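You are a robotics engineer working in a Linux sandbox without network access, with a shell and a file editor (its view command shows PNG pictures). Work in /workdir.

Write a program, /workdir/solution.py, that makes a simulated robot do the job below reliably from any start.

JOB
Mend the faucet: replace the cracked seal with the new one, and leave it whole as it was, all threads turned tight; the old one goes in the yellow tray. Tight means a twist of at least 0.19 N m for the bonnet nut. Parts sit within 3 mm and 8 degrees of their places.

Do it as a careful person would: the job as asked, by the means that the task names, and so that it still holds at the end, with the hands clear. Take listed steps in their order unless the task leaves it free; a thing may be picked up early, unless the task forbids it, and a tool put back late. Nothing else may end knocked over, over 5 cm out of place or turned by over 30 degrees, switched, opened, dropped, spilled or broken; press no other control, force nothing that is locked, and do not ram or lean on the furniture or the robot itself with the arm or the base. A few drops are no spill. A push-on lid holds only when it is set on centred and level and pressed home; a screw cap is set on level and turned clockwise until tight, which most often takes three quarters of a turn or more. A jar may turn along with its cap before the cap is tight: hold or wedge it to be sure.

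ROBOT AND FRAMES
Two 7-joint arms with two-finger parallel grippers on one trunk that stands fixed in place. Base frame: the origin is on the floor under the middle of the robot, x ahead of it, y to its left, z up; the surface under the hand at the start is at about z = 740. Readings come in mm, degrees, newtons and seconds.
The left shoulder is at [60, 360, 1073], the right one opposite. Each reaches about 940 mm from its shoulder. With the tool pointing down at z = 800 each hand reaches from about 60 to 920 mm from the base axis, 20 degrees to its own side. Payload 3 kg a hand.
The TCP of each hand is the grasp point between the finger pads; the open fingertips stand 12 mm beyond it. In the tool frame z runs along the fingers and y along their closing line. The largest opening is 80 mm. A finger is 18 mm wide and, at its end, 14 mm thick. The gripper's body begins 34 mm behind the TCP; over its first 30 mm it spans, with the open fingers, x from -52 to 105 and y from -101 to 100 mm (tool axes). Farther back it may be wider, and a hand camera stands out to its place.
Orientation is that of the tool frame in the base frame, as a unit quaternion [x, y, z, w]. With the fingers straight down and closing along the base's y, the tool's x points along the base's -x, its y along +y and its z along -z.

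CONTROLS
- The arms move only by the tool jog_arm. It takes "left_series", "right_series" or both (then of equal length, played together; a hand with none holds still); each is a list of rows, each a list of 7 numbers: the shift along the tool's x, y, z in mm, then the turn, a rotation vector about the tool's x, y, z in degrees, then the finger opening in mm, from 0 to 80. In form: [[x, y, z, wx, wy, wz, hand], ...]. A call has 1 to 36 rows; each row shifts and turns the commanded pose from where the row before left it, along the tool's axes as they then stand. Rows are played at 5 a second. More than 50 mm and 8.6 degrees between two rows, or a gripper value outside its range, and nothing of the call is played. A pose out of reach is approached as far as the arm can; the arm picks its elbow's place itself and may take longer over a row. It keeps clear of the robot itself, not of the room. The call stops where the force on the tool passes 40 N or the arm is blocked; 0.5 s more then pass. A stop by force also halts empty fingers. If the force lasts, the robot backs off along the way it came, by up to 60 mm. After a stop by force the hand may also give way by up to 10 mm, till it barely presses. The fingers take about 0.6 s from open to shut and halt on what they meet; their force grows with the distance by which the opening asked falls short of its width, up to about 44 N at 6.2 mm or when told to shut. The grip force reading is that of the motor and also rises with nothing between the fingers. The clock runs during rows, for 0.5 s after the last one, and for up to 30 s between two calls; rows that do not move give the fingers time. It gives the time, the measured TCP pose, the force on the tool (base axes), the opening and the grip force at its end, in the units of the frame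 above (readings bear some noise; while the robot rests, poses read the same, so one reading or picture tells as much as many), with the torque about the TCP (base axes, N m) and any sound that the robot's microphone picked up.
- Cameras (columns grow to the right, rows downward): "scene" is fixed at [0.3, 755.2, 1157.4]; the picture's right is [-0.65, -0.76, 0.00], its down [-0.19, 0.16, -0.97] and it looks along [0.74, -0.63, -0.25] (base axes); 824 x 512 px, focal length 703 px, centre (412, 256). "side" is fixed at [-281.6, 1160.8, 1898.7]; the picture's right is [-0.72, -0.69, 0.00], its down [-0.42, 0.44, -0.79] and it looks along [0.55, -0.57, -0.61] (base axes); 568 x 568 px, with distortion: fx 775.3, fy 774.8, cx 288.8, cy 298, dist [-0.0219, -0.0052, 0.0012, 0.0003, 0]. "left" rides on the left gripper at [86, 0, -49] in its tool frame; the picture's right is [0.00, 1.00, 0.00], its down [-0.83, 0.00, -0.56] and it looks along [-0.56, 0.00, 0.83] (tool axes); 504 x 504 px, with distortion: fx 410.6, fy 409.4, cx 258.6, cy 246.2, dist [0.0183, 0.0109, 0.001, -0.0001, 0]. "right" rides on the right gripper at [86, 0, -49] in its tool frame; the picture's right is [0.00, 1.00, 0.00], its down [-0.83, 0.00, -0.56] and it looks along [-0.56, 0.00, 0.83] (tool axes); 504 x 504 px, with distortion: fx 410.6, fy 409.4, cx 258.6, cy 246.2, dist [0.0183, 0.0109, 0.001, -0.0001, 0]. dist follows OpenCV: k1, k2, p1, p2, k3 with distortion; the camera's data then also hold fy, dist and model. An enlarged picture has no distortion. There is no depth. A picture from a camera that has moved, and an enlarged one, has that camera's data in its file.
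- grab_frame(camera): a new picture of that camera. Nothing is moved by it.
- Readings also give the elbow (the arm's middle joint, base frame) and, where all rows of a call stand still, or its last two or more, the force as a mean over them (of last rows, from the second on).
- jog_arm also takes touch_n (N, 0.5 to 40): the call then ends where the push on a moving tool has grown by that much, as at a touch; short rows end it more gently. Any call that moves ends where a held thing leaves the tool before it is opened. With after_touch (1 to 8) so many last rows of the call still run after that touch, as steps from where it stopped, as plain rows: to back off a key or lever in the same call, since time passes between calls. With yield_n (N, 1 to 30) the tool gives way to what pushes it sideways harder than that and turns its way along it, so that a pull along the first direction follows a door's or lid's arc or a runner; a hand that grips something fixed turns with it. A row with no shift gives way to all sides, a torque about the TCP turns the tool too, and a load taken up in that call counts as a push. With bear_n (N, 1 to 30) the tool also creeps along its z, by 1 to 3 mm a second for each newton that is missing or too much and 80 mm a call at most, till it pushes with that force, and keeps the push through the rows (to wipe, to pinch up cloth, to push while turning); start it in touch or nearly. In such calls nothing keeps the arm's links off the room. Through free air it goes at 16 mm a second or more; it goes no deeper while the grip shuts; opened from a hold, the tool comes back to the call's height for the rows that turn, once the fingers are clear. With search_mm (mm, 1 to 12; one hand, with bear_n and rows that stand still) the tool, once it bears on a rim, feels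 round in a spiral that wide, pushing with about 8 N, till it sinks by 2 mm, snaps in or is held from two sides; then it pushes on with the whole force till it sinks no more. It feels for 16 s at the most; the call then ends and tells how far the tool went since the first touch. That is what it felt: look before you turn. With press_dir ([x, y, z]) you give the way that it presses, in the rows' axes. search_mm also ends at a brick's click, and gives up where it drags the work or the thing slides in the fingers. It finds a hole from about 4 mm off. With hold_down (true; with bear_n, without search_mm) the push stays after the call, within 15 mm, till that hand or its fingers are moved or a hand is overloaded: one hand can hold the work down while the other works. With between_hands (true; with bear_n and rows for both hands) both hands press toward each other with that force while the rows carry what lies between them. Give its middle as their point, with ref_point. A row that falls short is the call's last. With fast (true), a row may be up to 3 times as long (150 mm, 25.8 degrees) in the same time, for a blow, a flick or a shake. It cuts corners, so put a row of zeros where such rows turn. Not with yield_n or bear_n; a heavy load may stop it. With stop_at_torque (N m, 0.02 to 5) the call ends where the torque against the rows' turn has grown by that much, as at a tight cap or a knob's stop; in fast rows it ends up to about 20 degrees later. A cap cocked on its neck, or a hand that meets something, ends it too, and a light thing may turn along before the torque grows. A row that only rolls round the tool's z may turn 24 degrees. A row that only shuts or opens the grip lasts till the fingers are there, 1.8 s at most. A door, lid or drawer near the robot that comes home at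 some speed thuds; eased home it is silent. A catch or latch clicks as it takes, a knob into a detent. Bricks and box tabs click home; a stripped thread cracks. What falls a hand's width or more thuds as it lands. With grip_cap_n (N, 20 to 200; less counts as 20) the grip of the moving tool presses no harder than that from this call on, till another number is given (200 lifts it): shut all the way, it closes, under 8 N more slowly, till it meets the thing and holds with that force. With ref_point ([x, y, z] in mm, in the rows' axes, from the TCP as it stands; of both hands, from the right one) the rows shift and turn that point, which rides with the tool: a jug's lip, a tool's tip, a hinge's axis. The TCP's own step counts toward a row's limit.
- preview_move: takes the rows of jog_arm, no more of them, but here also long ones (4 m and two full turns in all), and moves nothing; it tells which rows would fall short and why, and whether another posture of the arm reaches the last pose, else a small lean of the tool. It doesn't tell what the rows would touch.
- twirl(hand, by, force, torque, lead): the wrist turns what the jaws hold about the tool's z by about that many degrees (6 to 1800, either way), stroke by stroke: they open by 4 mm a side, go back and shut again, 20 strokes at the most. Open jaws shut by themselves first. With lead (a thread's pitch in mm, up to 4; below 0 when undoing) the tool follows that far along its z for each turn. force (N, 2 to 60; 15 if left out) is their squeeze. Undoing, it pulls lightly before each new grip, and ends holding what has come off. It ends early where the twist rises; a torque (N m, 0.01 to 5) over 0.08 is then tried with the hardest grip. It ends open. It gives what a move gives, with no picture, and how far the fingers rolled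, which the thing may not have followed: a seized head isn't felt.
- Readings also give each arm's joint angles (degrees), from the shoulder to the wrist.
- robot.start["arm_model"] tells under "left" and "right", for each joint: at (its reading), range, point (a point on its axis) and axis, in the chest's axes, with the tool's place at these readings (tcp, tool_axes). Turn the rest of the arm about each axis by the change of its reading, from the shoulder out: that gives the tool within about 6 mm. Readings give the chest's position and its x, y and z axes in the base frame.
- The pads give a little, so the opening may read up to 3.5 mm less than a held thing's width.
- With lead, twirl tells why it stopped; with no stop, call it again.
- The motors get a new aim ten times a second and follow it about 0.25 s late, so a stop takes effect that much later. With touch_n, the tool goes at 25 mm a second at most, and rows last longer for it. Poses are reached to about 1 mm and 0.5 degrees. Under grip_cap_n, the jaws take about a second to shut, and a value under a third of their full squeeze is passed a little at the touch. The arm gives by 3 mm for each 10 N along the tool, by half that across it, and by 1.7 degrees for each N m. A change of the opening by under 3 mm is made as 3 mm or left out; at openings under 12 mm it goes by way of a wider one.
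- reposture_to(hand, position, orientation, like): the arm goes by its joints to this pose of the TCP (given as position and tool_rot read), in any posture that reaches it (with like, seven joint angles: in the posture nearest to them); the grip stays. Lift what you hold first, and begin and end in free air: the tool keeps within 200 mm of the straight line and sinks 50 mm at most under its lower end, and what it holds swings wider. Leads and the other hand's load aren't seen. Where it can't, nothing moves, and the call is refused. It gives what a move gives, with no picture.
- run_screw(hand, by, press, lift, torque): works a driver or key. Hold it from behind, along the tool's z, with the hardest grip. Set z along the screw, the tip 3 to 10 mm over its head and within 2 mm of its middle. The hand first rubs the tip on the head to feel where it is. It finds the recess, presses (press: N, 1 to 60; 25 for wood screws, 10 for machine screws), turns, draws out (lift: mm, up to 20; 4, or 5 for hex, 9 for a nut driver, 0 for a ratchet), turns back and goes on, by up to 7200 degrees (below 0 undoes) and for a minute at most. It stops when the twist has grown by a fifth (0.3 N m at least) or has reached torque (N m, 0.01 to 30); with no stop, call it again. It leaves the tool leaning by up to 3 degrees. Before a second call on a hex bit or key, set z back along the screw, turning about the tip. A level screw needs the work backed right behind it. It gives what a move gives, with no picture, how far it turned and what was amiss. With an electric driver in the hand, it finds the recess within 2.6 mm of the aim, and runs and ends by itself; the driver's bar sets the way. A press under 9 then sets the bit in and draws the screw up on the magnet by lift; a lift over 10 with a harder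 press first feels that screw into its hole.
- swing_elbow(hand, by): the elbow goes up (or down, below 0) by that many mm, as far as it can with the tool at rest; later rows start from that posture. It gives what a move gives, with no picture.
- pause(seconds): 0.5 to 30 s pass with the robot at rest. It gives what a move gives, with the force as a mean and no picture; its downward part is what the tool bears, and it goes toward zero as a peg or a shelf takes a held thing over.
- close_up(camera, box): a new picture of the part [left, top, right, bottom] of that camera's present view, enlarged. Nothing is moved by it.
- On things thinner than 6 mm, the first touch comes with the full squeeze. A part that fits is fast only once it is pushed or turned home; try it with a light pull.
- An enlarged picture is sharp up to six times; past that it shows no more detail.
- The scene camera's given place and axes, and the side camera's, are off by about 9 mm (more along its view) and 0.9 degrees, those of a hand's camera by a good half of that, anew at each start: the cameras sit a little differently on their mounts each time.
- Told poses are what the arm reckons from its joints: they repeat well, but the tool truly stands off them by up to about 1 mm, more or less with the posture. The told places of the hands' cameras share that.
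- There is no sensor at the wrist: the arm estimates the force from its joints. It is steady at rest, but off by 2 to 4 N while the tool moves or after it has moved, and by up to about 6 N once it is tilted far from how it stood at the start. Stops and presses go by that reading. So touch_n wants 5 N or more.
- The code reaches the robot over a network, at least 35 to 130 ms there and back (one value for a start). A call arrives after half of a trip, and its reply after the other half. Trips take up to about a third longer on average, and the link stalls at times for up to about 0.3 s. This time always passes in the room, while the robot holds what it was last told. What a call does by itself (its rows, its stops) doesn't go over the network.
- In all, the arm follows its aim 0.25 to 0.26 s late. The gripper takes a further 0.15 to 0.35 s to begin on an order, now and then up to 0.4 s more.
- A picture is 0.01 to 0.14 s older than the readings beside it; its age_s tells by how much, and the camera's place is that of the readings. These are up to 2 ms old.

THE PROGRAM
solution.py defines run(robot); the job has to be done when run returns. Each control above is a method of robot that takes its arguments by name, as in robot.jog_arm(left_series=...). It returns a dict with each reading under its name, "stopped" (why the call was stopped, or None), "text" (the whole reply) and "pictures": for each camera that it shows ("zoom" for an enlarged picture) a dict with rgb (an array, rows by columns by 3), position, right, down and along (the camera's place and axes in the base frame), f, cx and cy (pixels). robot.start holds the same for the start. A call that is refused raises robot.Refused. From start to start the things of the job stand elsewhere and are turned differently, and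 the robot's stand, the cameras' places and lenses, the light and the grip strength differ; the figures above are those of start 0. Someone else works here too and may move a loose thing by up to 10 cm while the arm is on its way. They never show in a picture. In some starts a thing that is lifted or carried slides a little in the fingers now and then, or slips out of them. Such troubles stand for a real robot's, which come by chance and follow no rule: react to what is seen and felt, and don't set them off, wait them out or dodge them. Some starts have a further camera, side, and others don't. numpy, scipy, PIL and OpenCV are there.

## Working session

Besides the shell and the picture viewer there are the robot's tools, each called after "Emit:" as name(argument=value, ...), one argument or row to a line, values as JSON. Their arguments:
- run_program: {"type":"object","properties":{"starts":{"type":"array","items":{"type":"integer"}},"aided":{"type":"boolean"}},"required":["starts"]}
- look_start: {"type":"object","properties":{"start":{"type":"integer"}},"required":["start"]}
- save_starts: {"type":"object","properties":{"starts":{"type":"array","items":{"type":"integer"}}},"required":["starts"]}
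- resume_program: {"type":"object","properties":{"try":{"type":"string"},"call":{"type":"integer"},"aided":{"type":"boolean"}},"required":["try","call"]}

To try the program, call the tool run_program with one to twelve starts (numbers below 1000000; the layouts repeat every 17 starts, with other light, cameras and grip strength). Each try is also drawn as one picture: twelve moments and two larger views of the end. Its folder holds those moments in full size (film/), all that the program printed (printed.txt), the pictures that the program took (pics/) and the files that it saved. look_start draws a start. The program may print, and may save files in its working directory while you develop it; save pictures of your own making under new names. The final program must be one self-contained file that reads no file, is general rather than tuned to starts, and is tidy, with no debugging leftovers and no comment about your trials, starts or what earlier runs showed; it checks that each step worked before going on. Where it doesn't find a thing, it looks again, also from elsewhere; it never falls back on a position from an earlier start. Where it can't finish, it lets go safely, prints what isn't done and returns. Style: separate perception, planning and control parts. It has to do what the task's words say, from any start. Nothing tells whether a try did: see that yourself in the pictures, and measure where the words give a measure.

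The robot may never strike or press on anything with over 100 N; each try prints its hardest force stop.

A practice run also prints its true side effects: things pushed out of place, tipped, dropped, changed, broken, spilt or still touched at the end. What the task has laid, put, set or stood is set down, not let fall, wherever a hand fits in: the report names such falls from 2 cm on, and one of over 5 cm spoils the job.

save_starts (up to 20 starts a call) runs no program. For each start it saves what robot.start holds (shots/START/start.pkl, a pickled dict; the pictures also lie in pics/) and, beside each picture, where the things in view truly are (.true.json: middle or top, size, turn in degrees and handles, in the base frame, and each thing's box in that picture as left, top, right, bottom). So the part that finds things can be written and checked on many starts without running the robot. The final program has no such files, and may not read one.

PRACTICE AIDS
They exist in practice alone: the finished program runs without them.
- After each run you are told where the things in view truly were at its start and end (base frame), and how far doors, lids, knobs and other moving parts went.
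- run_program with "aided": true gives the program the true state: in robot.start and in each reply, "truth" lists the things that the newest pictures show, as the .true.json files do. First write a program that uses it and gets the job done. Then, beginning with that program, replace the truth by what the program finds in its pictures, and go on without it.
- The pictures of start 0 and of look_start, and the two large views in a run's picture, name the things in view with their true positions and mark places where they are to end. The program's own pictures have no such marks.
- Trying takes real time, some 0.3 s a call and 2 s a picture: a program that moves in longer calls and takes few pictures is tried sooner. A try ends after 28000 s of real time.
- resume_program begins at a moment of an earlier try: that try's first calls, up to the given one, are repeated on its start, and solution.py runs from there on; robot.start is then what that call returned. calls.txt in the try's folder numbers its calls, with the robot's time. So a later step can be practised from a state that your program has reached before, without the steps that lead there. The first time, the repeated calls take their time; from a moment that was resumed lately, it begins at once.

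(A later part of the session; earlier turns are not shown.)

```bash
cd /workdir; cat src/10_* src/15_* src/20_*
```

```text
from contextlib import suppress
from functools import cache
from itertools import islice, product

import cv2
import numpy as np
from scipy.optimize import least_squares
from scipy.spatial import ConvexHull
from scipy.spatial.transform import Rotation

# ------------------------------------------------------------------ geometry
# Lengths are in mm, angles in degrees, forces in N; places are in the base frame.

TABLE = 740.0
UP = np.array([0.0, 0.0, 1.0])
FLIP = np.diag([1.0, -1.0, -1.0])


def turn(vector):
    """The rotation matrix of a rotation vector."""
    return Rotation.from_rotvec(vector, degrees=True).as_matrix()


def turn_vector(matrix):
    return Rotation.from_matrix(matrix).as_rotvec(degrees=True)


def unit(vector):
    return vector / np.maximum(np.linalg.norm(vector, axis=-1, keepdims=True), 1e-9)


def wrap(angle, period=360.0):
    return (angle + period / 2) % period - period / 2


def bearing(vector):
    return np.degrees(np.arctan2(vector[1], vector[0]))


def swing(a, b):
    """The shortest turn that takes the unit vector a to b, as a rotation vector."""
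    axis = np.cross(a, b)
    return unit(axis) * np.degrees(np.arctan2(np.linalg.norm(axis), a @ b))


class Pose:
    """A place p and an orientation R."""

    def __init__(self, p=(0, 0, 0), R=np.eye(3)):
        self.p, self.R = np.array(p, float), np.array(R, float)

    def __matmul__(self, other):
        return Pose(self.carry(other.p), self.R @ other.R)

    def inverse(self):
        return Pose(-self.R.T @ self.p, self.R.T)

    def carry(self, points):
        """Points of this frame, in the frame above."""
        return np.asarray(points) @ self.R.T + self.p

    def local(self, points):
        """Points of the frame above, in this frame."""
        return (np.asarray(points) - self.p) @ self.R

    def moved(self, shift):
        return Pose(self.p + shift, self.R)

    def raised(self, height):
        return self.moved(UP * height)

    def at_height(self, z):
        return self.raised(z - self.p[2])

    def turned(self, vector, pivot=None):
        pivot = self.p if pivot is None else pivot
        R = turn(vector)
        return Pose(pivot + R @ (self.p - pivot), R @ self.R)

    def near(self, other, distance, angle):
        return (np.linalg.norm(self.p - other.p) < distance
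                and np.linalg.norm(turn_vector(self.R @ other.R.T)) < angle)

    @property
    def heading(self):
        return bearing(self.R[:, 0])

    @property
    def tilt(self):
        return np.linalg.norm(swing(UP, self.R[:, 2]))


def upright(point, heading=0.0):
    return Pose(point, turn(UP * heading))


def tool_pose(point, heading, lean=0.0):
    """Fingers down, the camera's side toward heading; a lean raises that side."""
    return Pose(point, turn(UP * heading) @ turn([0, -lean, 0]) @ FLIP)



class Solid:
    """The convex hull of some corners, in one colour."""

    def __init__(self, corners, colour):
        self.corners, self.colour = np.array(corners, float), colour
        self.low, self.high = self.corners.min(0), self.corners.max(0)
        hull = ConvexHull(self.corners)
        self.planes = np.unique(hull.equations.round(5), axis=0)
        marks = []
        for face, neighbours in enumerate(hull.neighbors):
            for k, other in enumerate(neighbours):
                normals = hull.equations[[face, other], :3]
                if other > face and normals[0] @ normals[1] < 0.9999:
                    a, b = self.corners[np.delete(hull.simplices[face], k)]
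                    length = np.linalg.norm(b - a)
                    count = int(min(length / 3 + 1, 30)) * (length > 0.3)
                    marks += [(a + (b - a) * (i + 0.5) / count, unit(b - a), *normals) for i in range(count)]
        self.marks = np.array(marks)

    def holds(self, points, margin):
        """Whether any of the points lies in it, or within the margin of it."""
        near = points[((points > self.low - margin) & (points < self.high + margin)).all(1)]
        return len(near) > 0 and (near @ self.planes[:, :3].T + self.planes[:, 3]).max(1).min() < margin

    def hit(self, eye, rays):
        """For each ray from the eye: how far it runs to this solid, and the normal there."""
        slope = rays @ self.planes[:, :3].T
        run = -(self.planes[:, :3] @ eye + self.planes[:, 3]) / np.where(slope == 0, 1e-12, slope)
        entries = np.where(slope < 0, run, -np.inf)
        entry, leaving = entries.max(1), np.where(slope < 0, np.inf, run).min(1)
        return np.where((entry < leaving) & (entry > 0), entry, np.inf), self.planes[entries.argmax(1), :3]


def rod(a, b, width, colour, end_width=None, sides=32):
    """A round or many-sided bar from a to b; plain numbers are heights on the z axis."""
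    a, b = (UP * end if np.isscalar(end) else np.array(end, float) for end in (a, b))
    angles = (np.arange(sides) + 0.5) * 2 * np.pi / sides
    rim = np.c_[np.cos(angles), np.sin(angles), 0 * angles] @ turn(swing(UP, unit(b - a))).T / 2
    return Solid([*(a + rim * width), *(b + rim * (end_width or width))], colour)


def block(xs, ys, zs, colour):
    return Solid([(x, y, z) for x in xs for y in ys for z in zs], colour)


def spot(x, y, z, width, colour=None, sides=24):
    """A mark or the mouth of a hole on a level face."""
    return rod((x, y, z - 0.05), (x, y, z + 0.05), width, colour, sides=sides)


class Shape:
    """Solids that move as one; berth is the room to leave round them."""

    def __init__(self, *solids, berth=0.0):
        self.solids, self.berth = solids, berth
        self.corners = np.vstack([solid.corners for solid in solids])
        self.marks = np.vstack([solid.marks for solid in solids])
        self.low, self.high = self.corners.min(0), self.corners.max(0)
        self.middle = (self.low + self.high) / 2
        self.radius = np.linalg.norm(self.corners - self.middle, axis=1).max()

    def placed(self, pose):
        return [Solid(pose.carry(solid.corners), solid.colour) for solid in self.solids]

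    def lowest(self, pose):
        return pose.carry(self.corners)[:, 2].min()

    def resting(self, pose, level=TABLE):
        """The pose, raised or lowered till the shape just touches that level."""
        return pose.raised(level - self.lowest(pose))

    def pierced(self, other, pose, margin):
        """Whether an edge of the other shape, at this pose in our frame, comes within the margin."""
        corners = pose.carry(other.corners)
        if (corners.min(0) > self.high + margin).any() or (corners.max(0) < self.low - margin).any():
            return False
        points = np.vstack([corners, pose.carry(other.marks[::2, 0])])
        points = points[((points > self.low - margin) & (points < self.high + margin)).all(1)]
        return len(points) > 0 and any(solid.holds(points, margin) for solid in self.solids)

    def meets(self, pose, other, other_pose, margin):
        margin += self.berth + other.berth
        apart = np.linalg.norm(pose.carry(self.middle) - other_pose.carry(other.middle))
        if apart > self.radius + other.radius + margin:
            return False
        between = pose.inverse() @ other_pose
        return self.pierced(other, between, margin) or other.pierced(self, between.inverse(), margin)

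    def hit(self, pose, eye, rays):
        """For each ray from the eye: how far it runs to the shape, the solid it meets, the normal."""
        runs, normals = zip(*(solid.hit(pose.local(eye), rays @ pose.R) for solid in self.solids))
        first, every = np.argmin(runs, axis=0), np.arange(len(rays))
        return np.array(runs)[first, every], first, np.array(normals)[first, every] @ pose.R.T

    def edges(self, pose, eye):
        """Points on the outline and the creases that face the eye, and their directions."""
        points, directions, left, right = self.marks.transpose(1, 0, 2)
        sight = unit(pose.local(eye) - points)
        facing = np.array([(left * sight).sum(1), (right * sight).sum(1)])
        crease = (left * right).sum(1) < 0.93
        chosen = np.where(crease, facing.max(0) > 0.1, facing.prod(0) < 0)
        return points[chosen], directions[chosen]


# -------------------------------------------------------------------- things
# Each shape stands on z = 0 with its axis along z; the faucet's spout and lever point along x.

def seal(colour):
    holes = [spot(x, y, z, width) for z in (0, 9.2)
             for x, y, width in ((0, 11, 5.7), (0, -11, 5.7), (8.5, 0, 7.5), (-8.5, 0, 7.5))]
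    return Shape(rod(0, 9.2, 34.1, colour), *holes)


def ring(foot):
    return [rod(foot, foot + 8.3, 34.6, "red"), spot(0, 0, foot, 22.3), spot(0, 0, foot + 8.3, 22.3)]


def stand(side):
    """Half of the faucet's stand: a leg, a foot and a hose."""
    tip, cuff = (33 * side, -145, 6.5), (30 * side, -129, 6.5)
    return [block((44.3 * side, 49.5 * side), (-44.7, 44.7), (0, 42), "navy"),
            block((49.5 * side, 76 * side), (-44.7, 44.7), (0, 4.3), "navy"),
            rod((12 * side, -35, 12), cuff, 10, "grey", sides=20),
            rod(cuff, tip, 13, "red" if side > 0 else "blue", sides=20)]


def tray_wall(far, half, heading):
    corners = [(far - inward - flare, side * (half - flare - 5), z)
               for z, flare in ((0, 4), (23, 0)) for inward in (0, 1.5) for side in (1, -1)]
    return Solid(upright((0, 0, 0), heading).carry(corners), "brass")


SEAT = Shape(rod(97.6, 116, 39, "brass"), spot(7.7, 0, 116, 6.8), spot(-7.7, 0, 116, 6.8),
             *[rod((0, y, 116), (0, y, 130.5), 5, "brass", sides=20) for y in (11, -11)])
BODY = Shape(block((-44.3, 44.3), (-44.7, 44.7), (37, 42), "navy"), *stand(1), *stand(-1),
             rod(42, 44.3, 62, None), rod(42, 97.6, 55, "chrome"), *SEAT.solids,
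             rod((20, 0, 74), (180, 0, 104), 20.3, "chrome", sides=20),
             rod((178, 0, 68), (178, 0, 108), 22, None, sides=20))
CARTRIDGE = Shape(rod(0, 7.8, 35, None), rod(7.8, 31.4, 35, "grey"), rod(31.4, 40.8, 21.7, "grey"),
                  block((-4.4, 4.4), (-4.4, 4.4), (40.8, 69), "brass"))
RINGED_CARTRIDGE = Shape(*CARTRIDGE.solids, *ring(31.4))
NUT = Shape(rod(0, 63.7, 48.1, "brass", sides=12), rod(63.7, 65, 48.1, "brass", 46.2, sides=12),
            spot(0, 0, 65, 23.8, sides=12), spot(0, 0, 0, 41, sides=12))
SLEEVE = Shape(rod(0, 72.3, 56.1, "chrome"), rod(72.3, 78.4, 56.1, "chrome", 46.1),
               rod(78.4, 80.3, 46.1, "chrome", 21), spot(0, 0, 80.3, 20.5), spot(0, 0, 0, 51))
HANDLE = Shape(rod(0, 20.1, 39.2, "chrome"), rod(20.1, 24.2, 39.2, "chrome", 30.1),
               Solid([(x, y, top - down) for x, top in ((10, 20.9), (91.7, 35.9))
                      for y in (-8, 8) for down in (0, 5.8)], "chrome"),
               spot(0, 5, 24.2, 5.4, "red"), spot(0, -5, 24.2, 5.4, "blue"))
TRAY = Shape(block((-61, 61), (-46, 46), (0, 4.5), "brass"), tray_wall(66, 51, 0), tray_wall(66, 51, 180),
             tray_wall(51, 66, 90), tray_wall(51, 66, 270), berth=2)
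LEAFLET = Shape(Solid([(x + back, y, z) for x, z in ((-96, 0), (52, 265))
                       for y in (-210, 210) for back in (0, 2)], "grey"),
                block((-94, 96), (-210, 210), (0, 2), "grey"), berth=10)

# The gripper in its tool frame, and the wrist with x toward the forearm.
CAMERA = np.array([86.0, 0.0, -49.0])
FINGER = Shape(block((-9, 9), (0, 14), (-12, 12), None),
               Solid([(x, y, z) for x in (-10, 10) for y, z in ((1, -12), (15, -5), (1, -36), (27, -36))], None))
HAND = Shape(block((-21, 21), (-101, 101), (-105, -34), None), block((-53, -21), (-20, 20), (-105, -55), None),
             Solid([(x, y, z) for x, z in ((105, -56), (91, -35), (69, -50), (90, -78), (20, -115), (20, -85))
                    for y in (-14, 14)], None),
             rod(-105, -260, 90, None, sides=12))
WRIST = Shape(rod((0, -95, 0), (0, 95, 0), 108, None, sides=12))
FOREARM = Shape(rod(0, 300, 110, None, sides=12))


def fingers(pose, gap):
    return [(FINGER, pose @ upright((0, side * gap / 2, 0), 90 - side * 90)) for side in (1, -1)]


STANDING, LYING, INVERTED = (0, 0, 0), (0, 90, 0), (180, 0, 0)


class Thing:
    """Something in the room: its shape, the colour to find it by, and its pose once that is known.
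    rests are the turns that lay it in the ways it may lie; it looks alike every period degrees."""

    def __init__(self, name, shape, colour, period=360, rests=(STANDING,)):
        self.name, self.shape, self.colour, self.period, self.rests = name, shape, colour, period, rests
        self.pose = None

    @property
    def middle(self):
        return self.pose.carry(self.shape.middle)

    def postures(self, place):
        """The poses in which it may rest on the table with its middle over that place."""
        for rest in self.rests:
            tipped = Pose(R=turn(rest))
            for heading in np.arange(0, self.period if abs(tipped.R[2, 2]) > 0.9 else 360, 20):
                pose = tipped.turned(UP * heading)
                yield self.shape.resting(pose.moved(place - pose.carry(self.shape.middle)))

    def settled(self, pose, level):
        """How it comes to rest on that level when it is let go at this pose."""
        axis = pose.R[:, 2]
        wanted = UP if axis[2] > 0.6 or len(self.rests) == 1 else -UP if axis[2] < -0.6 else unit(axis * (1, 1, 0))
        return self.shape.resting(pose.turned(swing(axis, wanted), pose.carry(self.shape.middle)), level)

    def spun(self, pose):
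        """The pose turned about its axis in those ways that only small marks tell apart."""
        spins = np.arange(15, self.period, 15) if self.period < 360 and self.shape.radius < 60 else []
        return [pose @ upright((0, 0, 0), wrap(spin, self.period)) for spin in spins]


class Part(Thing):
    """A part of the faucet. seat is the height of its foot when fitted, and it fits alike every key
    degrees. grips are the heights on it where the fingers may take it, the usual one first; it is
    width wide there, and the fingers are told to close to squeeze."""

    def __init__(self, *looks, seat, grips, width, squeeze=0.0, key=None):
        super().__init__(*looks)
        self.seat, self.grips, self.width, self.squeeze = Pose(UP * seat), grips, width, squeeze
        self.key = key or self.period
        self.fitted, self.lost_near = False, None

    def lose(self, place):
        self.pose, self.fitted, self.lost_near = None, False, place


class Bench:
    """What is known of the table and of all that stands on it."""

    def __init__(self):
        any_way = STANDING, LYING, INVERTED
        on_edge = [turn_vector(turn((0, 7, 0)) @ turn((angle, 0, 0))) for angle in (90, -90)]
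        on_its_back = turn_vector(turn((0, -6, 0)) @ turn(INVERTED))
        self.faucet = Thing("faucet", BODY, "navy")
        self.tray = Thing("tray", TRAY, "brass", 180)
        self.leaflet = Thing("leaflet", LEAFLET, "grey")
        self.old_seal = Part("cracked seal", seal("brown"), "brown", 180, seat=116, grips=[14], width=34, squeeze=31)
        self.new_seal = Part("new seal", seal("blue"), "blue", 180, seat=116, grips=[13.5], width=34, squeeze=32)
        self.cartridge = Part("cartridge", RINGED_CARTRIDGE, "brass", 90, any_way[:2],
                              seat=125, grips=[38, 33], width=35, key=360)
        self.ring = Part("ring", Shape(*ring(0)), "red", 1, seat=156.4, grips=[13.5], width=34.6, squeeze=32)
        self.nut = Part("nut", NUT, "brass", 30, any_way, seat=104, grips=[59, 47, 32, 18], width=48)
        self.sleeve = Part("sleeve", SLEEVE, "grey", 1, any_way, seat=98, grips=[75.5, 62, 40, 18], width=56)
        self.handle = Part("handle", HANDLE, "grey", 360, [STANDING, *on_edge, on_its_back],
                           seat=181, grips=[15], width=39)
        self.handle.seat = Pose((-0.3, 0, 180.4), turn((0, 4, 0)))
        self.parts = [self.old_seal, self.new_seal, self.cartridge, self.ring, self.nut, self.sleeve, self.handle]
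        self.whole = Thing("faucet", Shape(*BODY.solids, *SLEEVE.placed(self.sleeve.seat),
                                           *HANDLE.placed(self.handle.seat)), "navy")
        self.bounds, self.walls = None, []

    def enclose(self, bounds):
        """Notes the table's bounds; a wall may stand at each of its sides but the robot's."""
        (_, right), (far, left) = self.bounds = bounds
        spans = [((far - 20, far + 300), (right, left)),
                 ((-500, far), (right - 300, right + 10)), ((-500, far), (left - 10, left + 300))]
        self.walls = [(Shape(block(xs, ys, (0, 2000), "grey"), berth=15), Pose()) for xs, ys in spans]

    def fit(self, part):
        part.pose, part.fitted, part.lost_near = self.faucet.pose @ part.seat, True, None

    def known(self, but=None):
        """The shape and pose of everything whose place is known."""
        things = [self.faucet, self.tray, self.leaflet, *self.parts]
        return self.walls + [(thing.shape, thing.pose) for thing in things
                             if thing.pose is not None and thing is not but]

    def in_tray(self, part):
        return (np.abs(self.tray.pose.local(part.middle)) < (50, 35, 18)).all()

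    def seated(self, part):
        """Whether a fitted part was seen to be all the way down and square on its seat."""
        off = (self.faucet.pose @ part.seat).inverse() @ part.pose
        askew = wrap(off.heading, part.period)
        return part.fitted and np.linalg.norm(off.p) < 1.8 and off.tilt < 5 and (part.key <= 30 or abs(askew) < 6)
```

```bash
cd /workdir; cat src/30_*
```

```text
# ---------------------------------------------------------------- perception

# Each colour's range of greenness and of warmth, as log ratios counted from the table's own.
COLOURS = {
    "table": ((-0.045, 0.2), (-0.2, 0.25)),
    "grey": ((-0.25, -0.05), (-0.17, 0.33)),
    "navy": ((-0.25, 0.0), (-0.7, -0.13)),
    "blue": ((-0.3, 0.4), (-4.0, -0.55)),
    "red": ((-3.0, -0.35), (0.4, 4.0)),
    "brown": ((-0.25, 0.03), (0.3, 1.1)),
    "brass": ((0.06, 2.0), (0.5, 4.0)),
}
SHADES = {**{name: name for name in COLOURS}, "chrome": "grey"}
NUMBERS = {name: list(COLOURS).index(shade) for name, shade in SHADES.items()}


class Camera:
    """A hand's camera: how it sits off its told place, and the tint in which it shows the table."""

    def __init__(self):
        self.mount, self.cast = Pose(), None

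    def balance(self, tints):
        """Takes the cast out of a picture's tints; the first picture has to show mostly table."""
        if self.cast is None:
            pixels = tints.reshape(-1, 2)
            self.cast = np.median(pixels[pixels[:, 0] > np.percentile(pixels[:, 0], 30)], axis=0)
        return tints - self.cast


class View:
    """One picture freed of distortion, its camera's pose, and the fingers that stand in it."""

    def __init__(self, picture, camera, fingers=()):
        self.focus = np.array([picture["f"], picture.get("fy", picture["f"])])
        self.centre = np.array([picture["cx"], picture["cy"]])
        axes = np.transpose([picture["right"], picture["down"], picture["along"]])
        self.told = Pose(picture["position"], Rotation.from_matrix(axes).as_matrix())
        self.camera, self.fingers = self.told @ camera.mount, list(fingers)
        lens = np.eye(3)
        lens[[0, 1], [0, 1]], lens[:2, 2] = self.focus, self.centre
        rgb = cv2.undistort(np.float32(picture["rgb"]), lens, np.array(picture.get("dist", [0.0] * 5)))
        self.size = np.array(rgb.shape[1::-1])
        self.image = cv2.GaussianBlur(np.log(rgb + 30), (0, 0), 0.8)
        red, green, blue = cv2.split(np.log(cv2.GaussianBlur(rgb, (0, 0), 1.5) + 4))
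        self.tints = camera.balance(np.dstack([green - (red + blue) / 2, red - blue]))
        hidden = [self.cover(pose.carry(solid.corners)) for shape, pose in self.fingers for solid in shape.solids]
        self.colours = {name: self.likeness(*ranges) * ~np.any(hidden, axis=0) for name, ranges in COLOURS.items()}

    def likeness(self, greenness, warmth):
        """For each pixel, from 1 (well within these ranges) to -1."""
        low, high = np.transpose([greenness, warmth])
        within = np.minimum(self.tints - low, high - self.tints) / (0.02, 0.08)
        return np.float32(within.min(2).clip(-1, 1))

    def project(self, points):
        """The pixels of points, and how many pixels a millimetre spans there."""
        local = self.camera.local(points)
        depth = np.maximum(local[..., 2], 1e-3)
        return local[..., :2] / depth[..., None] * self.focus + self.centre, self.focus[0] / depth

    def holds(self, pixels):
        return ((pixels > 5) & (pixels < self.size - 6)).all(-1)

    def cover(self, corners):
        """The pixels that a convex solid with these corners covers, and a few more round them."""
        ahead = self.camera.local(corners)[:, 2] - 15
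        front, back = corners[ahead > 0], corners[ahead <= 0]
        share = ahead[ahead > 0, None] / (ahead[ahead > 0, None] - ahead[ahead <= 0])
        cuts = front[:, None] + share[..., None] * (back - front[:, None])
        mask = np.zeros(self.size[::-1], np.uint8)
        if len(front):
            hull = cv2.convexHull(np.int32(self.project(np.vstack([front, *cuts]))[0]))
            cv2.polylines(cv2.fillConvexPoly(mask, hull, 1), [hull], True, 1, 9)
        return mask > 0

    def nearest(self, things, rays):
        """How far each ray runs till it meets a finger or one of the placed shapes."""
        runs = [shape.hit(pose, self.camera.p, rays)[0] for shape, pose in [*self.fingers, *things]]
        return np.min([np.full(len(rays), np.inf), *runs], axis=0)


def sample(image, pixels):
    pixels = np.float32(pixels)
    return cv2.remap(image, pixels[..., 0], pixels[..., 1], cv2.INTER_LINEAR, borderMode=cv2.BORDER_REPLICATE)


class Outline:
    """A shape's visible edges in a view, each point paired with the sharp edge nearest to it."""

    def __init__(self, view, shape, pose, others, reach):
        points, directions = shape.edges(pose, view.camera.p)
        sight = pose.carry(points) - view.camera.p
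        pixels, scale = view.project(pose.carry(points))
        seen = view.holds(pixels)
        seen[seen] = (view.nearest([(shape, pose), *others], unit(sight[seen]))
                      > np.linalg.norm(sight[seen], axis=1) - 0.5)
        self.view, self.points = view, points[seen]
        pixels, scale = pixels[seen], scale[seen]
        along = unit(view.project(pose.carry(self.points + directions[seen]))[0] - pixels)
        self.normals = along[:, ::-1] * (1, -1)
        self.targets, self.weights = pixels, np.zeros(len(pixels))
        if len(pixels):
            spread = np.maximum(reach * scale, 1.5)
            offsets, self.weights = self.search(pixels, along, spread)
            self.targets = pixels + self.normals * offsets[:, None]
        self.grain = np.maximum(0.15 * scale, 0.5)

    def search(self, pixels, along, spread):
        """Looks across the edges; a shadow's soft border is told from a thing's by its width."""
        half = int(min(2.5 * spread.max(), 50)) + 6
        steps = np.arange(-half, half + 1)
        across = pixels[:, None] + self.normals[:, None] * steps[:, None]
        profiles = np.mean([sample(self.view.image, across + along[:, None] * k) for k in (-2, 0, 2)], axis=0)
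        slopes = np.gradient(profiles, axis=1)
        soft = cv2.GaussianBlur(slopes, (17, 1), 4.0)
        tint = slopes - slopes.mean(2, keepdims=True)
        strength = np.linalg.norm(slopes - soft + 1.5 * tint, axis=2) * ((slopes * (slopes - soft)).sum(2) > 0)
        before, here, after = strength[:, :-2], strength[:, 1:-1], strength[:, 2:]
        merit = (here / (here + 0.04) * np.exp(-(steps[1:-1] / spread[:, None]) ** 2 / 2)
                 * (here >= before) * (here > after) * self.view.holds(across[:, 1:-1]))
        best = np.arange(len(pixels)), merit.argmax(1)
        before, here, after = before[best], here[best], after[best]
        finer = (after - before) / (2 * np.maximum(2 * here - before - after, 1e-6))
        return steps[1:-1][best[1]] + finer.clip(-1, 1), (merit[best] > 0) * here ** 2 / (here ** 2 + 0.025 ** 2)

    def misses(self, pose):
        pixels = self.view.project(pose.carry(self.points))[0]
        return ((pixels - self.targets) * self.normals).sum(1) / self.grain


def fit_outline(views, shape, pose, slack, others=(), reaches=(3.0, 2.0, 1.2, 0.8, 0.5)):
    """Draws a pose onto the edges in the views; slack is how far it may shift and turn.
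    Returns the pose and the share of its edges that the pictures bear out."""
    def posed(by):
        shift, twist = (by * slack).reshape(2, 3)
        return pose.turned(twist, pose.carry(shape.middle)).moved(shift)

    def misses(by):
        place = posed(by)
        return np.concatenate([outline.misses(place) for outline in outlines])

    change, ones = np.zeros(6), np.eye(6)
    for reach in reaches:
        outlines = [Outline(view, shape, posed(change), others, reach) for view in views]
        trust = np.concatenate([outline.weights for outline in outlines])
        for _ in range(3):
            miss = misses(change)
            slopes = np.transpose([(misses(change + step) - miss) / 1e-3 for step in ones * 1e-3])
            weighted = slopes.T * 0.1 * trust / (1 + (miss / (3 * reach)) ** 2) ** 2
            change = change - np.linalg.solve(weighted @ slopes + ones, weighted @ miss + change)
    return posed(change), trust @ np.exp(-(misses(change) / 2.5) ** 2) / max(len(trust), 30)


def best(fits):
    return max(fits, key=lambda fit: fit[1])


class Evidence:
    """A view's colours, less what the things already known account for."""

    def __init__(self, view, known):
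        self.view, self.known = view, known
        maps = {name: image.copy() for name, image in view.colours.items()}
        for shape, pose in known:
            for solid in shape.solids:
                covered = view.cover(pose.carry(solid.corners))
                names = [SHADES[solid.colour]] if solid.colour else ["grey", "navy", "brown"]
                for name in names + ["navy"] * (solid.colour == "chrome"):
                    np.maximum(maps["table"], view.colours[name], out=maps["table"], where=covered)
                    np.minimum(maps[name], 0, out=maps[name], where=covered)
        self.maps = np.pad([maps[name] for name in COLOURS], ((0, 0), (1, 1), (1, 1)))

    def at(self, points, colours):
        """How well each point shows the colour of that number; 0 outside the picture."""
        pixels = (self.view.project(points)[0] + 1.5).clip(0, self.view.size + 1).astype(int)
        return self.maps[colours, pixels[..., 1], pixels[..., 0]]

    def merit(self, shape, pose, shifts):
        """For each shift of the pose: does the shape show its colours, with the table's round it?"""
        eye, middle = self.view.camera.p, pose.carry(shape.middle)
        pixel, scale = self.view.project(middle)
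        if scale > 20 or (np.abs(pixel - self.view.centre) > self.view.size / 2 + scale * shape.radius).any():
            return np.zeros(len(shifts))
        side = np.linspace(-1.25, 1.25, 36) * shape.radius
        sheet = np.stack([*np.meshgrid(side, side), np.zeros((36, 36))], -1).reshape(-1, 3)
        rays = unit(Pose(middle, turn(swing(UP, unit(eye - middle)))).carry(sheet) - eye)
        runs, solids, normals = shape.hit(pose, eye, rays)
        inside = np.isfinite(runs)
        around = (cv2.dilate(np.uint8(inside.reshape(36, 36)), np.ones((5, 5))).ravel() > 0) & ~inside
        runs[~inside] = np.linalg.norm(middle - eye)
        colours = np.array([solid.colour or "" for solid in shape.solids])[solids]
        mirrored = rays[:, 2] - 2 * (rays * normals).sum(1) * normals[:, 2]
        inside &= (colours != "") & ((colours != "chrome") | (mirrored > 0.15))
        weights = 0.7 * inside / max(inside.sum(), 1) + 0.3 * around / max(around.sum(), 1)
        used = np.flatnonzero(weights)
        used = used[self.view.nearest(self.known, rays[used]) > runs[used] - 8]
        numbers = [NUMBERS[colours[i] if inside[i] else "table"] for i in used]
        points = eye + rays[used] * runs[used, None]
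        return self.at(points + shifts[:, None], np.array(numbers, int)) @ weights[used]


def square(half, count):
    """A level grid of shifts."""
    side = np.linspace(-half, half, count)
    return np.array([(x, y, 0) for x in side for y in side])


def level_grid(bounds, z):
    xs, ys = (np.arange(low, high, 5.0) for low, high in zip(*bounds))
    return np.stack(np.meshgrid(xs, ys, z, indexing="ij"), -1)[:, :, 0]


def table_bounds(views):
    """The lowest and the highest x and y of the table top, as far as the views show it."""
    grid = level_grid([(0, -1200), (1500, 1200)], TABLE)
    shown = np.max([Evidence(view, []).at(grid, NUMBERS["table"]) for view in views], axis=0) > 0.5
    _, patches = cv2.connectedComponents(cv2.morphologyEx(np.uint8(shown), cv2.MORPH_OPEN, np.ones((9, 9))))
    top = grid[patches == np.bincount(patches.ravel())[1:].argmax() + 1, :2]
    return np.percentile(top, (0.3, 99.7), axis=0)


def likely_places(evidence, thing, bounds, count):
    """The places within the bounds where the most of the thing's colour is unaccounted for."""
    grid, size = level_grid(bounds, TABLE + min(thing.shape.middle[2], 40)), min(thing.shape.radius, 150)
    shown = np.max([item.at(grid, NUMBERS[thing.colour]) for item in evidence], axis=0).clip(0)
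    shown = cv2.GaussianBlur(shown, (0, 0), size / 15, borderType=cv2.BORDER_CONSTANT)
    places = []
    while len(places) < count and shown.max() > 0.05:
        places.append(grid.reshape(-1, 3)[shown.argmax()])
        shown[np.linalg.norm(grid - places[-1], axis=2) < 1.2 * size] = 0
    return places


def match_colours(evidence, shape, guesses, span, turn_span):
    """Slides and turns the guesses to where the colours agree best; gives (pose, merit), best first."""
    def slid(pose, shifts):
        merit = sum(item.merit(shape, pose, shifts) for item in evidence)
        return pose.moved(shifts[merit.argmax()]), merit.max()

    fits = sorted((slid(guess, square(span, 15)) for guess in guesses), key=lambda fit: -fit[1])[:5]
    for share in (0.5, 0.25, 0.12):
        fits = [best(slid(pose.turned(UP * angle, pose.carry(shape.middle)), square(span * share / 2, 7))
                     for angle in {-share * turn_span, 0.0, share * turn_span}) for pose, _ in fits]
    return sorted(fits, key=lambda fit: -fit[1])[:3]


def fit_thing(views, thing, guesses, slack, known):
    """The best fit of a thing from any of the guesses, turned about its axis as its marks show."""
    reaches = np.array([4.0, 2.5, 1.5, 0.9, 0.5]) * max(thing.shape.radius / 80, 1)
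    pose, support = best(fit_outline(views, thing.shape, guess, slack, known, reaches) for guess in guesses)
    spins = [fit_outline(views, thing.shape, spun, slack, known, reaches[2:]) for spun in thing.spun(pose)]
    return best([(pose, support + 0.005), *spins])


def fit_resting(evidence, thing, guesses):
    """Fits a thing that rests near one of the guesses, and scores it by its edges and its colours."""
    slack = (5, 5, 0.5, 0.3, 0.3, 10) if abs(guesses[0].R[2, 2]) > 0.999 else (5, 5, 1.5, 5, 5, 10)
    pose, support = fit_thing([item.view for item in evidence], thing, guesses, slack, evidence[0].known)
    merit = sum(item.merit(thing.shape, pose, np.zeros((1, 3)))[0] for item in evidence)
    return pose, support * min(merit, 1.0)


def identify(views, thing, known, bounds):
    """Where within the bounds the thing most likely rests, and its score there."""
    evidence = [Evidence(view, known) for view in views]
    guesses = [pose for place in likely_places(evidence, thing, bounds, 3) for pose in thing.postures(place)]
    matches = match_colours(evidence, thing.shape, guesses, min(0.8 * thing.shape.radius, 120), 20)
    return best([(None, 0.0), *(fit_resting(evidence, thing, [pose]) for pose, _ in matches)])


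def track(view, thing, known):
    """The pose and score of a thing that should rest about where it was seen or put."""
    evidence = [Evidence(view, known)]
    nearby, _ = match_colours(evidence, thing.shape, [thing.pose], 14, 8)[0]
    return fit_resting(evidence, thing, [thing.pose, nearby])


def fit_stacked(view, part, seat, known):
    """The pose and score of a part that should be on its seat, but may stand proud of it."""
    guesses = [seat.raised(height) for height in (0, 4, 8, 13)]
    return fit_thing([view], part, guesses, (0.5, 0.5, 3, 2, 2, 6), known)


def fit_held(view, part, pose, known):
    """The pose and score of a part that should be in the fingers, but may have slid in them."""
    guesses = [pose.raised(height) for height in (0, -4)]
    return best(fit_outline([view], part.shape, guess, (2, 2, 2, 3, 3, 5), known) for guess in guesses)


def calibrate(views, shape, pose, slack):
    """From one camera's views of an upright shape from several sides: the camera's true mount, the
    shape's pose (slack is how far it may shift), and how well the pictures bear them out."""
    def posed(by):
        mount = Pose(by[:3] * (4, 4, 6), turn(by[3:6] * 0.45))
        return mount, pose.turned(UP * by[6] * slack / 3).moved((*by[7:] * slack, 0))

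    def misses(by):
        mount, place = posed(by)
        return np.concatenate([by, *(weight * ((told @ mount).carry(points) - place.carry(anchors)).ravel()
                                     for told, points, weight in sightings)])

    anchors = np.array([(-40, -40, 20), (40, -40, 170), (40, 40, 20), (-40, 40, 170)])
    change = np.zeros(9)
    for _ in range(2):
        mount, place = posed(change)
        sightings = []
        for view in views:
            view.camera = view.told @ mount
            guesses = place, match_colours([Evidence(view, [])], shape, [place], 20, 0)[0][0]
            own, support = best(fit_outline([view], shape, guess, (8, 8, 8, 0.3, 0.3, 1), (), (7, 5, 3, 2, 1.2, 0.7))
                                for guess in guesses)
            weight = 1400 * support ** 3 / np.linalg.norm(own.p - view.camera.p)
            sightings.append((view.told, view.camera.local(own.carry(anchors)), weight))
        change = least_squares(misses, change, loss="soft_l1").x
    mount, place = posed(change)
    for view in views:
        view.camera = view.told @ mount
    return mount, place, fit_outline(views, shape, place, np.zeros(6), (), [0.7])[1]
```

```bash
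cd /workdir; cat src/40_* src/50_*
```

```text
# ------------------------------------------------------------------ planning

HOVER = 45.0
LEANS = (0, 20, 35, -20, 45, -30, 52, -38, -45, 60)


def facing(target, heading, distance, lean):
    """The tool pose whose camera has the target in the middle of its picture."""
    pose = tool_pose(target, heading, lean)
    return pose.moved(-pose.R @ (CAMERA + distance * np.array([-0.56, 0, 0.83])))


def backed(pose, distance=HOVER):
    return pose @ Pose((0, 0, -distance))


def fanned(step):
    """Turns from none to a half turn, to either side by turns."""
    return sorted(np.arange(step - 180, 181, step), key=abs)


class Reach:
    """One arm's build: the tool poses it can take, and the straight ways between them."""

    UPPER_ARM, FOREARM, STRETCH = 327.0, 393.0, 714.0

    def __init__(self, start, side):
        chest = Pose(start["chest position"], np.transpose(start["chest axes"]))
        self.shoulder = chest.carry(start["arm_model"][side]["point"][0])
        self.inward = 1.0 if side == "right" else -1.0
        self.rest = tool_pose(self.shoulder + (420, 30 * self.inward, 175), 180, 14)

    def middle_heading(self, point):
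        return bearing(point - self.shoulder) + 180 + 45 * self.inward

    def angles(self, pose):
        """The tool's heading, counted within the wrist's range, and its lean as a rotation vector."""
        lean, middle = swing(-UP, pose.R[:, 2]), self.middle_heading(pose.p)
        return middle + wrap(bearing(turn(-lean) @ pose.R[:, 0]) - middle), lean

    def joints(self, pose):
        """The wrist's frame and the elbow's place, with the elbow up."""
        along, flange = pose.R[:, 2], pose.carry((0, 0, -207))
        elbow = self.shoulder
        for _ in range(2):
            across = unit(np.cross(along, elbow - flange))
            wrist = flange + 88 * np.cross(across, along)
            span = np.linalg.norm(wrist - self.shoulder)
            outward = unit(wrist - self.shoulder)
            out = min((span ** 2 + self.UPPER_ARM ** 2 - self.FOREARM ** 2) / (2 * span), self.UPPER_ARM)
            elbow = (self.shoulder + out * outward
                     + np.sqrt(max(self.UPPER_ARM ** 2 - out ** 2, 0)) * unit(UP - outward * outward[2]))
        return Pose(wrist, np.transpose([np.cross(across, along), across, along])), elbow

    def limbs(self, pose, gap):
        """The shapes and poses of the arm at that tool pose; None if it cannot take the pose."""
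        if (np.linalg.norm(pose.carry((0, 0, -207)) - self.shoulder) > self.STRETCH + 88
                or HAND.lowest(pose) < TABLE + 4):
            return None
        wrist, elbow = self.joints(pose)
        if (not 230 < np.linalg.norm(wrist.p - self.shoulder) < self.STRETCH
                or abs(self.angles(pose)[0] - self.middle_heading(pose.p)) > 158):
            return None
        bulge = wrist @ Pose((0, 35 * self.inward, 0))
        limbs = [*fingers(pose, gap), (HAND, pose), (WRIST, bulge),
                 (FOREARM, Pose(bulge.p, turn(swing(UP, unit(elbow - bulge.p)))))]
        return limbs if min(shape.lowest(place) for shape, place in limbs) > TABLE + 0.5 else None

    def path(self, corners, step, turn_step=7.0):
        """Poses along straight legs through the corners, easing in and out of each leg."""
        poses = []
        for a, b in zip(corners, corners[1:]):
            (heading_a, lean_a), (heading_b, lean_b) = self.angles(a), self.angles(b)
            rows = max(np.linalg.norm(b.p - a.p) / step,
                       (abs(heading_b - heading_a) + np.linalg.norm(lean_b - lean_a)) / turn_step)
            shares = np.ones(int(np.ceil(rows + 1e-6)) + (rows > 1))
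            shares[[0, -1]] = 0.5
            for s in np.cumsum(shares) / shares.sum():
                level = tool_pose(a.p + s * (b.p - a.p), heading_a + s * (heading_b - heading_a))
                poses.append(level.turned(lean_a + s * (lean_b - lean_a)))
        return poses


class Planner:
    """Chooses one arm's ways, viewpoints, grasps and places, with the other arm at rest.
    A load is a part and its pose in the tool's frame."""

    def __init__(self, bench, reach, other):
        self.bench, self.reach = bench, reach
        self.other_arm = other.limbs(other.rest, 80)

    def free(self, pose, gap, load=None, margin=1.5, but=None):
        """Whether the arm can take the pose with itself and its load clear of all else."""
        limbs = self.reach.limbs(pose, gap)
        if limbs is None:
            return False
        limbs += [(load[0].shape, pose @ load[1])] if load else []
        obstacles = self.bench.known(but) + self.other_arm
        return not any(shape.meets(place, *obstacle, margin) for shape, place in limbs for obstacle in obstacles)

    def clear_of(self, pose, gap, load):
        """The nearest pose with room round it: straight up with a load, straight back without one."""
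        way = UP if load else -pose.R[:, 2]
        poses = (pose.moved(way * distance) for distance in range(0, 130, 4))
        return next((pose for pose in poses if self.free(pose, gap, load, 7)), pose.moved(way * HOVER))

    def route(self, start, goal, gap, load):
        """The corners of a short, low way to the goal that keeps its distance; None if there is none."""
        @cache
        def leg(a, b):
            for pose in self.reach.path([a, b], 16.0, 9.0)[::-1]:
                room = min(np.linalg.norm(pose.p - end.p) for end in (start, goal))
                if load and load[0].shape.lowest(pose @ load[1]) < TABLE + min(room / 3, 15) - 2:
                    return False
                if not self.free(pose, gap, load, min(room / 4 - 1, 15)):
                    return False
            return True

        def exits(end):
            back = backed(end, 70)
            return [[], [back], *([end.raised(rise)] for rise in rises),
                    *([back, back.raised(rise)] for rise in rises if end.R[2, 2] > -0.99)]

        def length(corners):
            return np.linalg.norm(np.diff([corner.p for corner in corners], axis=0), axis=1).sum()

        rises = (20, 45, 75, 110, 150, 200, 260, 330)
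        arrivals = exits(goal)
        ways = [[start, *out, *into[::-1], goal] for out in exits(start) for into in arrivals]
        ways += [[start, *out, self.reach.rest, *into[::-1], goal] for out in exits(start) for into in arrivals]
        return next((way[1:] for way in sorted(ways, key=length) if all(map(leg, way, way[1:]))), None)

    def viewpoint(self, target, side, distances):
        """A free pose with an open sight of the target, or None; side is counted from the shoulder's."""
        others = [(shape, place) for shape, place in self.bench.known() if np.linalg.norm((place.p - target)[:2]) > 20]
        for lean, distance in product((5, 20, -15), distances):
            pose = facing(target, bearing(self.reach.shoulder - target) + side, distance, lean)
            eye = pose.carry(CAMERA)
            runs = [shape.hit(place, eye, unit(target - eye)[None])[0][0] for shape, place in others]
            if self.free(pose, 80, margin=20) and min(runs, default=np.inf) > distance - 15:
                return pose
        return None

    def opening(self, part, pose, grasp):
        """An opening with which the hand gets to and from that grasp of the part at that pose."""
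        if not HAND.meets(grasp, part.shape, pose, 1.5):
            for gap in (min(part.width + 22, 80), part.width + 11):
                if all(self.free(backed(grasp, back), gap, but=part) for back in (0, HOVER / 2, HOVER)):
                    return gap
        return None

    def grasps(self, part, pose, plain=False):
        """The free grasps of a part at that pose, each with its opening, the easiest first.
        A plain one is such as fitting takes: from straight above, and square to the part's key."""
        axis, usual = pose.R[:, 2], self.bench.faucet.pose.heading
        if plain and axis[2] < 0.98:
            return
        if abs(axis[2]) < 0.7:
            headings = bearing(axis) + fanned(180)
        elif plain and part.key > 1:
            headings = pose.heading + np.arange(0, 360, part.key)
        else:
            headings = pose.heading + fanned(180) if part is self.bench.handle else usual + fanned(15)
        headings = sorted(headings, key=lambda heading: abs(wrap(heading - usual - 3)))
        for height, lean in [(part.grips[0], 0)] if plain else product(part.grips, LEANS):
            for heading in headings:
                grasp = tool_pose(pose.carry(UP * height), heading, lean)
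                grasp = grasp.raised(max(TABLE + 1.4 - FINGER.lowest(grasp), 0))
                gap = self.opening(part, pose, grasp)
                if gap:
                    yield grasp, gap

    def placing(self, load, orientation, spot):
        """The tool pose, so turned, that rests the load on the spot, with the opening to leave it by."""
        part, held = load
        tool = Pose(R=orientation)
        tool = tool.moved(spot - (tool @ held).carry(part.shape.middle))
        tool = tool.raised(spot[2] - min(part.shape.lowest(tool @ held), FINGER.lowest(tool) - 1.4))
        lifted = tool.raised(4)
        gap = self.free(lifted, part.width, load, but=part) and self.opening(part, lifted @ held, lifted)
        return (tool, gap) if gap else None

    def spots(self, part, taker):
        """Clear places on the table, those near the faucet and handy for the arms first."""
        def room(spot):
            return min(-cv2.pointPolygonTest(outline, spot[:2], True) for outline in outlines)

        def cost(spot):
            distances = np.linalg.norm(spot - [self.bench.faucet.pose.p, self.reach.shoulder, taker.reach.shoulder], axis=1)
            return distances @ (1, 0.3, 0.3) + 6 * max(115 - room(spot), 0)

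        outlines = [cv2.convexHull(np.float32(pose.carry(shape.corners)[:, :2])) for shape, pose in self.bench.known(part)]
        grid = level_grid(self.bench.bounds + [(120, 0), (0, 0)], TABLE)[::6, ::6].reshape(-1, 3)
        return sorted((spot for spot in grid if room(spot) > 70), key=cost)[:40]

    def parking(self, load, heading, taker, standing=True):
        """A placing on the table from which the taker has a plain grasp; or one that lays the load down."""
        part, held = load
        for spot, side in product(self.spots(part, taker), fanned(45)):
            level = tool_pose(spot, heading + side)
            axis = level.R @ held.R[:, 2]
            tip = swing(axis, UP if standing else unit(axis * (1, 1, 0)))
            if np.linalg.norm(tip) > max(LEANS) + 5:
                return None
            placing = self.placing(load, turn(tip) @ level.R, spot)
            if placing and (not standing or any(taker.grasps(part, placing[0] @ held, plain=True))):
                return placing
        return None

    def discarding(self, load):
        """A placing in the tray, as level and as near its middle as the arm can reach."""
        shifts = sorted(product((0, 28, -28), (0, 14, -14), [4.5]), key=np.linalg.norm)
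        for lean, shift, side in product((0, 15, -15, 28, 40), shifts, fanned(20)):
            spot = self.bench.tray.pose.carry(shift)
            level = tool_pose(spot, bearing(self.reach.shoulder - spot) + side, lean)
            placing = self.placing(load, level.R, spot)
            if placing and self.reach.limbs(placing[0].moved(12 * unit(spot - self.reach.shoulder)), placing[1]):
                return placing
        return None

    def seating(self, load):
        """The tool pose that has the load on its seat, turned as it fits."""
        (part, held), faucet = load, self.bench.faucet.pose
        seat = upright(faucet.carry(UP * part.seat.p[2]), faucet.heading)
        askew = wrap((seat @ held.inverse()).heading - faucet.heading)
        return seat.turned(UP * (wrap(askew, part.key) - askew)) @ held.inverse()


# ------------------------------------------------------------------- control

class Trouble(Exception):
    """A step went otherwise than planned; looking again and retrying may mend it."""


class Arm:
    """One arm and its camera. It keeps the pose last commanded (aim) beside the measured one (pose)."""

    def __init__(self, robot, side, planner):
        self.robot, self.side, self.plan, self.reach = robot, side, planner, planner.reach
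        self.camera, self.load, self.gap = Camera(), None, 80.0
        self.read(robot.start)
        self.aim = self.pose

    def read(self, reply):
        rotation = Rotation.from_quat(reply[self.side + "_tool_rot"]).as_matrix()
        self.pose = Pose(reply[self.side + "_position"], rotation)
        self.width = reply[self.side + "_finger_gap"]
        return reply["stopped"]

    def look(self):
        picture = self.robot.grab_frame(camera=self.side)["pictures"][self.side]
        return View(picture, self.camera, fingers(self.pose, self.width))

    def play(self, poses, **options):
        """Goes through the poses, one row each; returns why it stopped early, if it did."""
        for first in range(0, len(poses), 36):
            goals = poses[first:first + 36]
            steps = [a.inverse() @ b for a, b in zip([self.aim, *goals], goals)]
            rows = [[*step.p.tolist(), *turn_vector(step.R).tolist(), float(self.gap)] for step in steps]
            stopped = self.read(self.robot.jog_arm(**{self.side + "_series": rows}, **options))
            self.aim = self.pose if stopped else goals[-1]
            if stopped:
                return stopped
        return None

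    def move(self, *goals, step=35.0):
        """Moves through free air, and lets the aim follow what the arm then measures."""
        poses = self.reach.path([self.aim, *goals], step)
        stopped = self.play(poses)
        if stopped:
            raise Trouble(stopped)
        miss, twist = self.pose.p - self.aim.p, turn_vector(self.pose.R @ self.aim.R.T)
        if np.linalg.norm(miss) > 6 or np.linalg.norm(twist) > 3:
            self.aim = self.pose
            raise Trouble("the arm fell short of its goal")
        self.aim = self.aim.turned(0.3 * twist).moved(miss * (0.8 if len(poses) * step > 80 else 0.3))

    def feel(self, goal, force, step=3.0):
        """Moves straight to the goal till it touches; returns whether it did."""
        stopped = self.play(self.reach.path([self.aim, goal], step), touch_n=force)
        if stopped and "left the tool" in stopped:
            raise Trouble(stopped)
        return bool(stopped)

    def grip(self, gap):
        """Drives the fingers to an opening and returns the one they come to."""
        self.gap = gap
        for _ in range(2):
            if not self.play([self.aim] * 2):
                break
        return self.width

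    def twirl(self, **options):
        stopped = self.read(self.robot.twirl(hand=self.side, **options))
        self.aim, self.gap = self.pose, min(self.width, 80.0)
        return stopped or ""

    def withdraw(self):
        """Gets the hand, and what it holds, out from between things."""
        if not self.plan.free(self.aim, self.width, self.load, 4):
            self.move(self.plan.clear_of(self.aim, self.width, self.load), step=15)

    def travel(self, goal, gap=None):
        """Goes to the goal round whatever is in the way; an empty hand opens to gap meanwhile."""
        self.withdraw()
        self.gap = gap or self.gap
        way = self.plan.route(self.aim, goal, self.width if self.load else max(self.gap, self.width), self.load)
        if way is None:
            raise Trouble(f"the {self.side} hand has no free way to its goal")
        self.move(*way, step=25 if self.load else 35)
```

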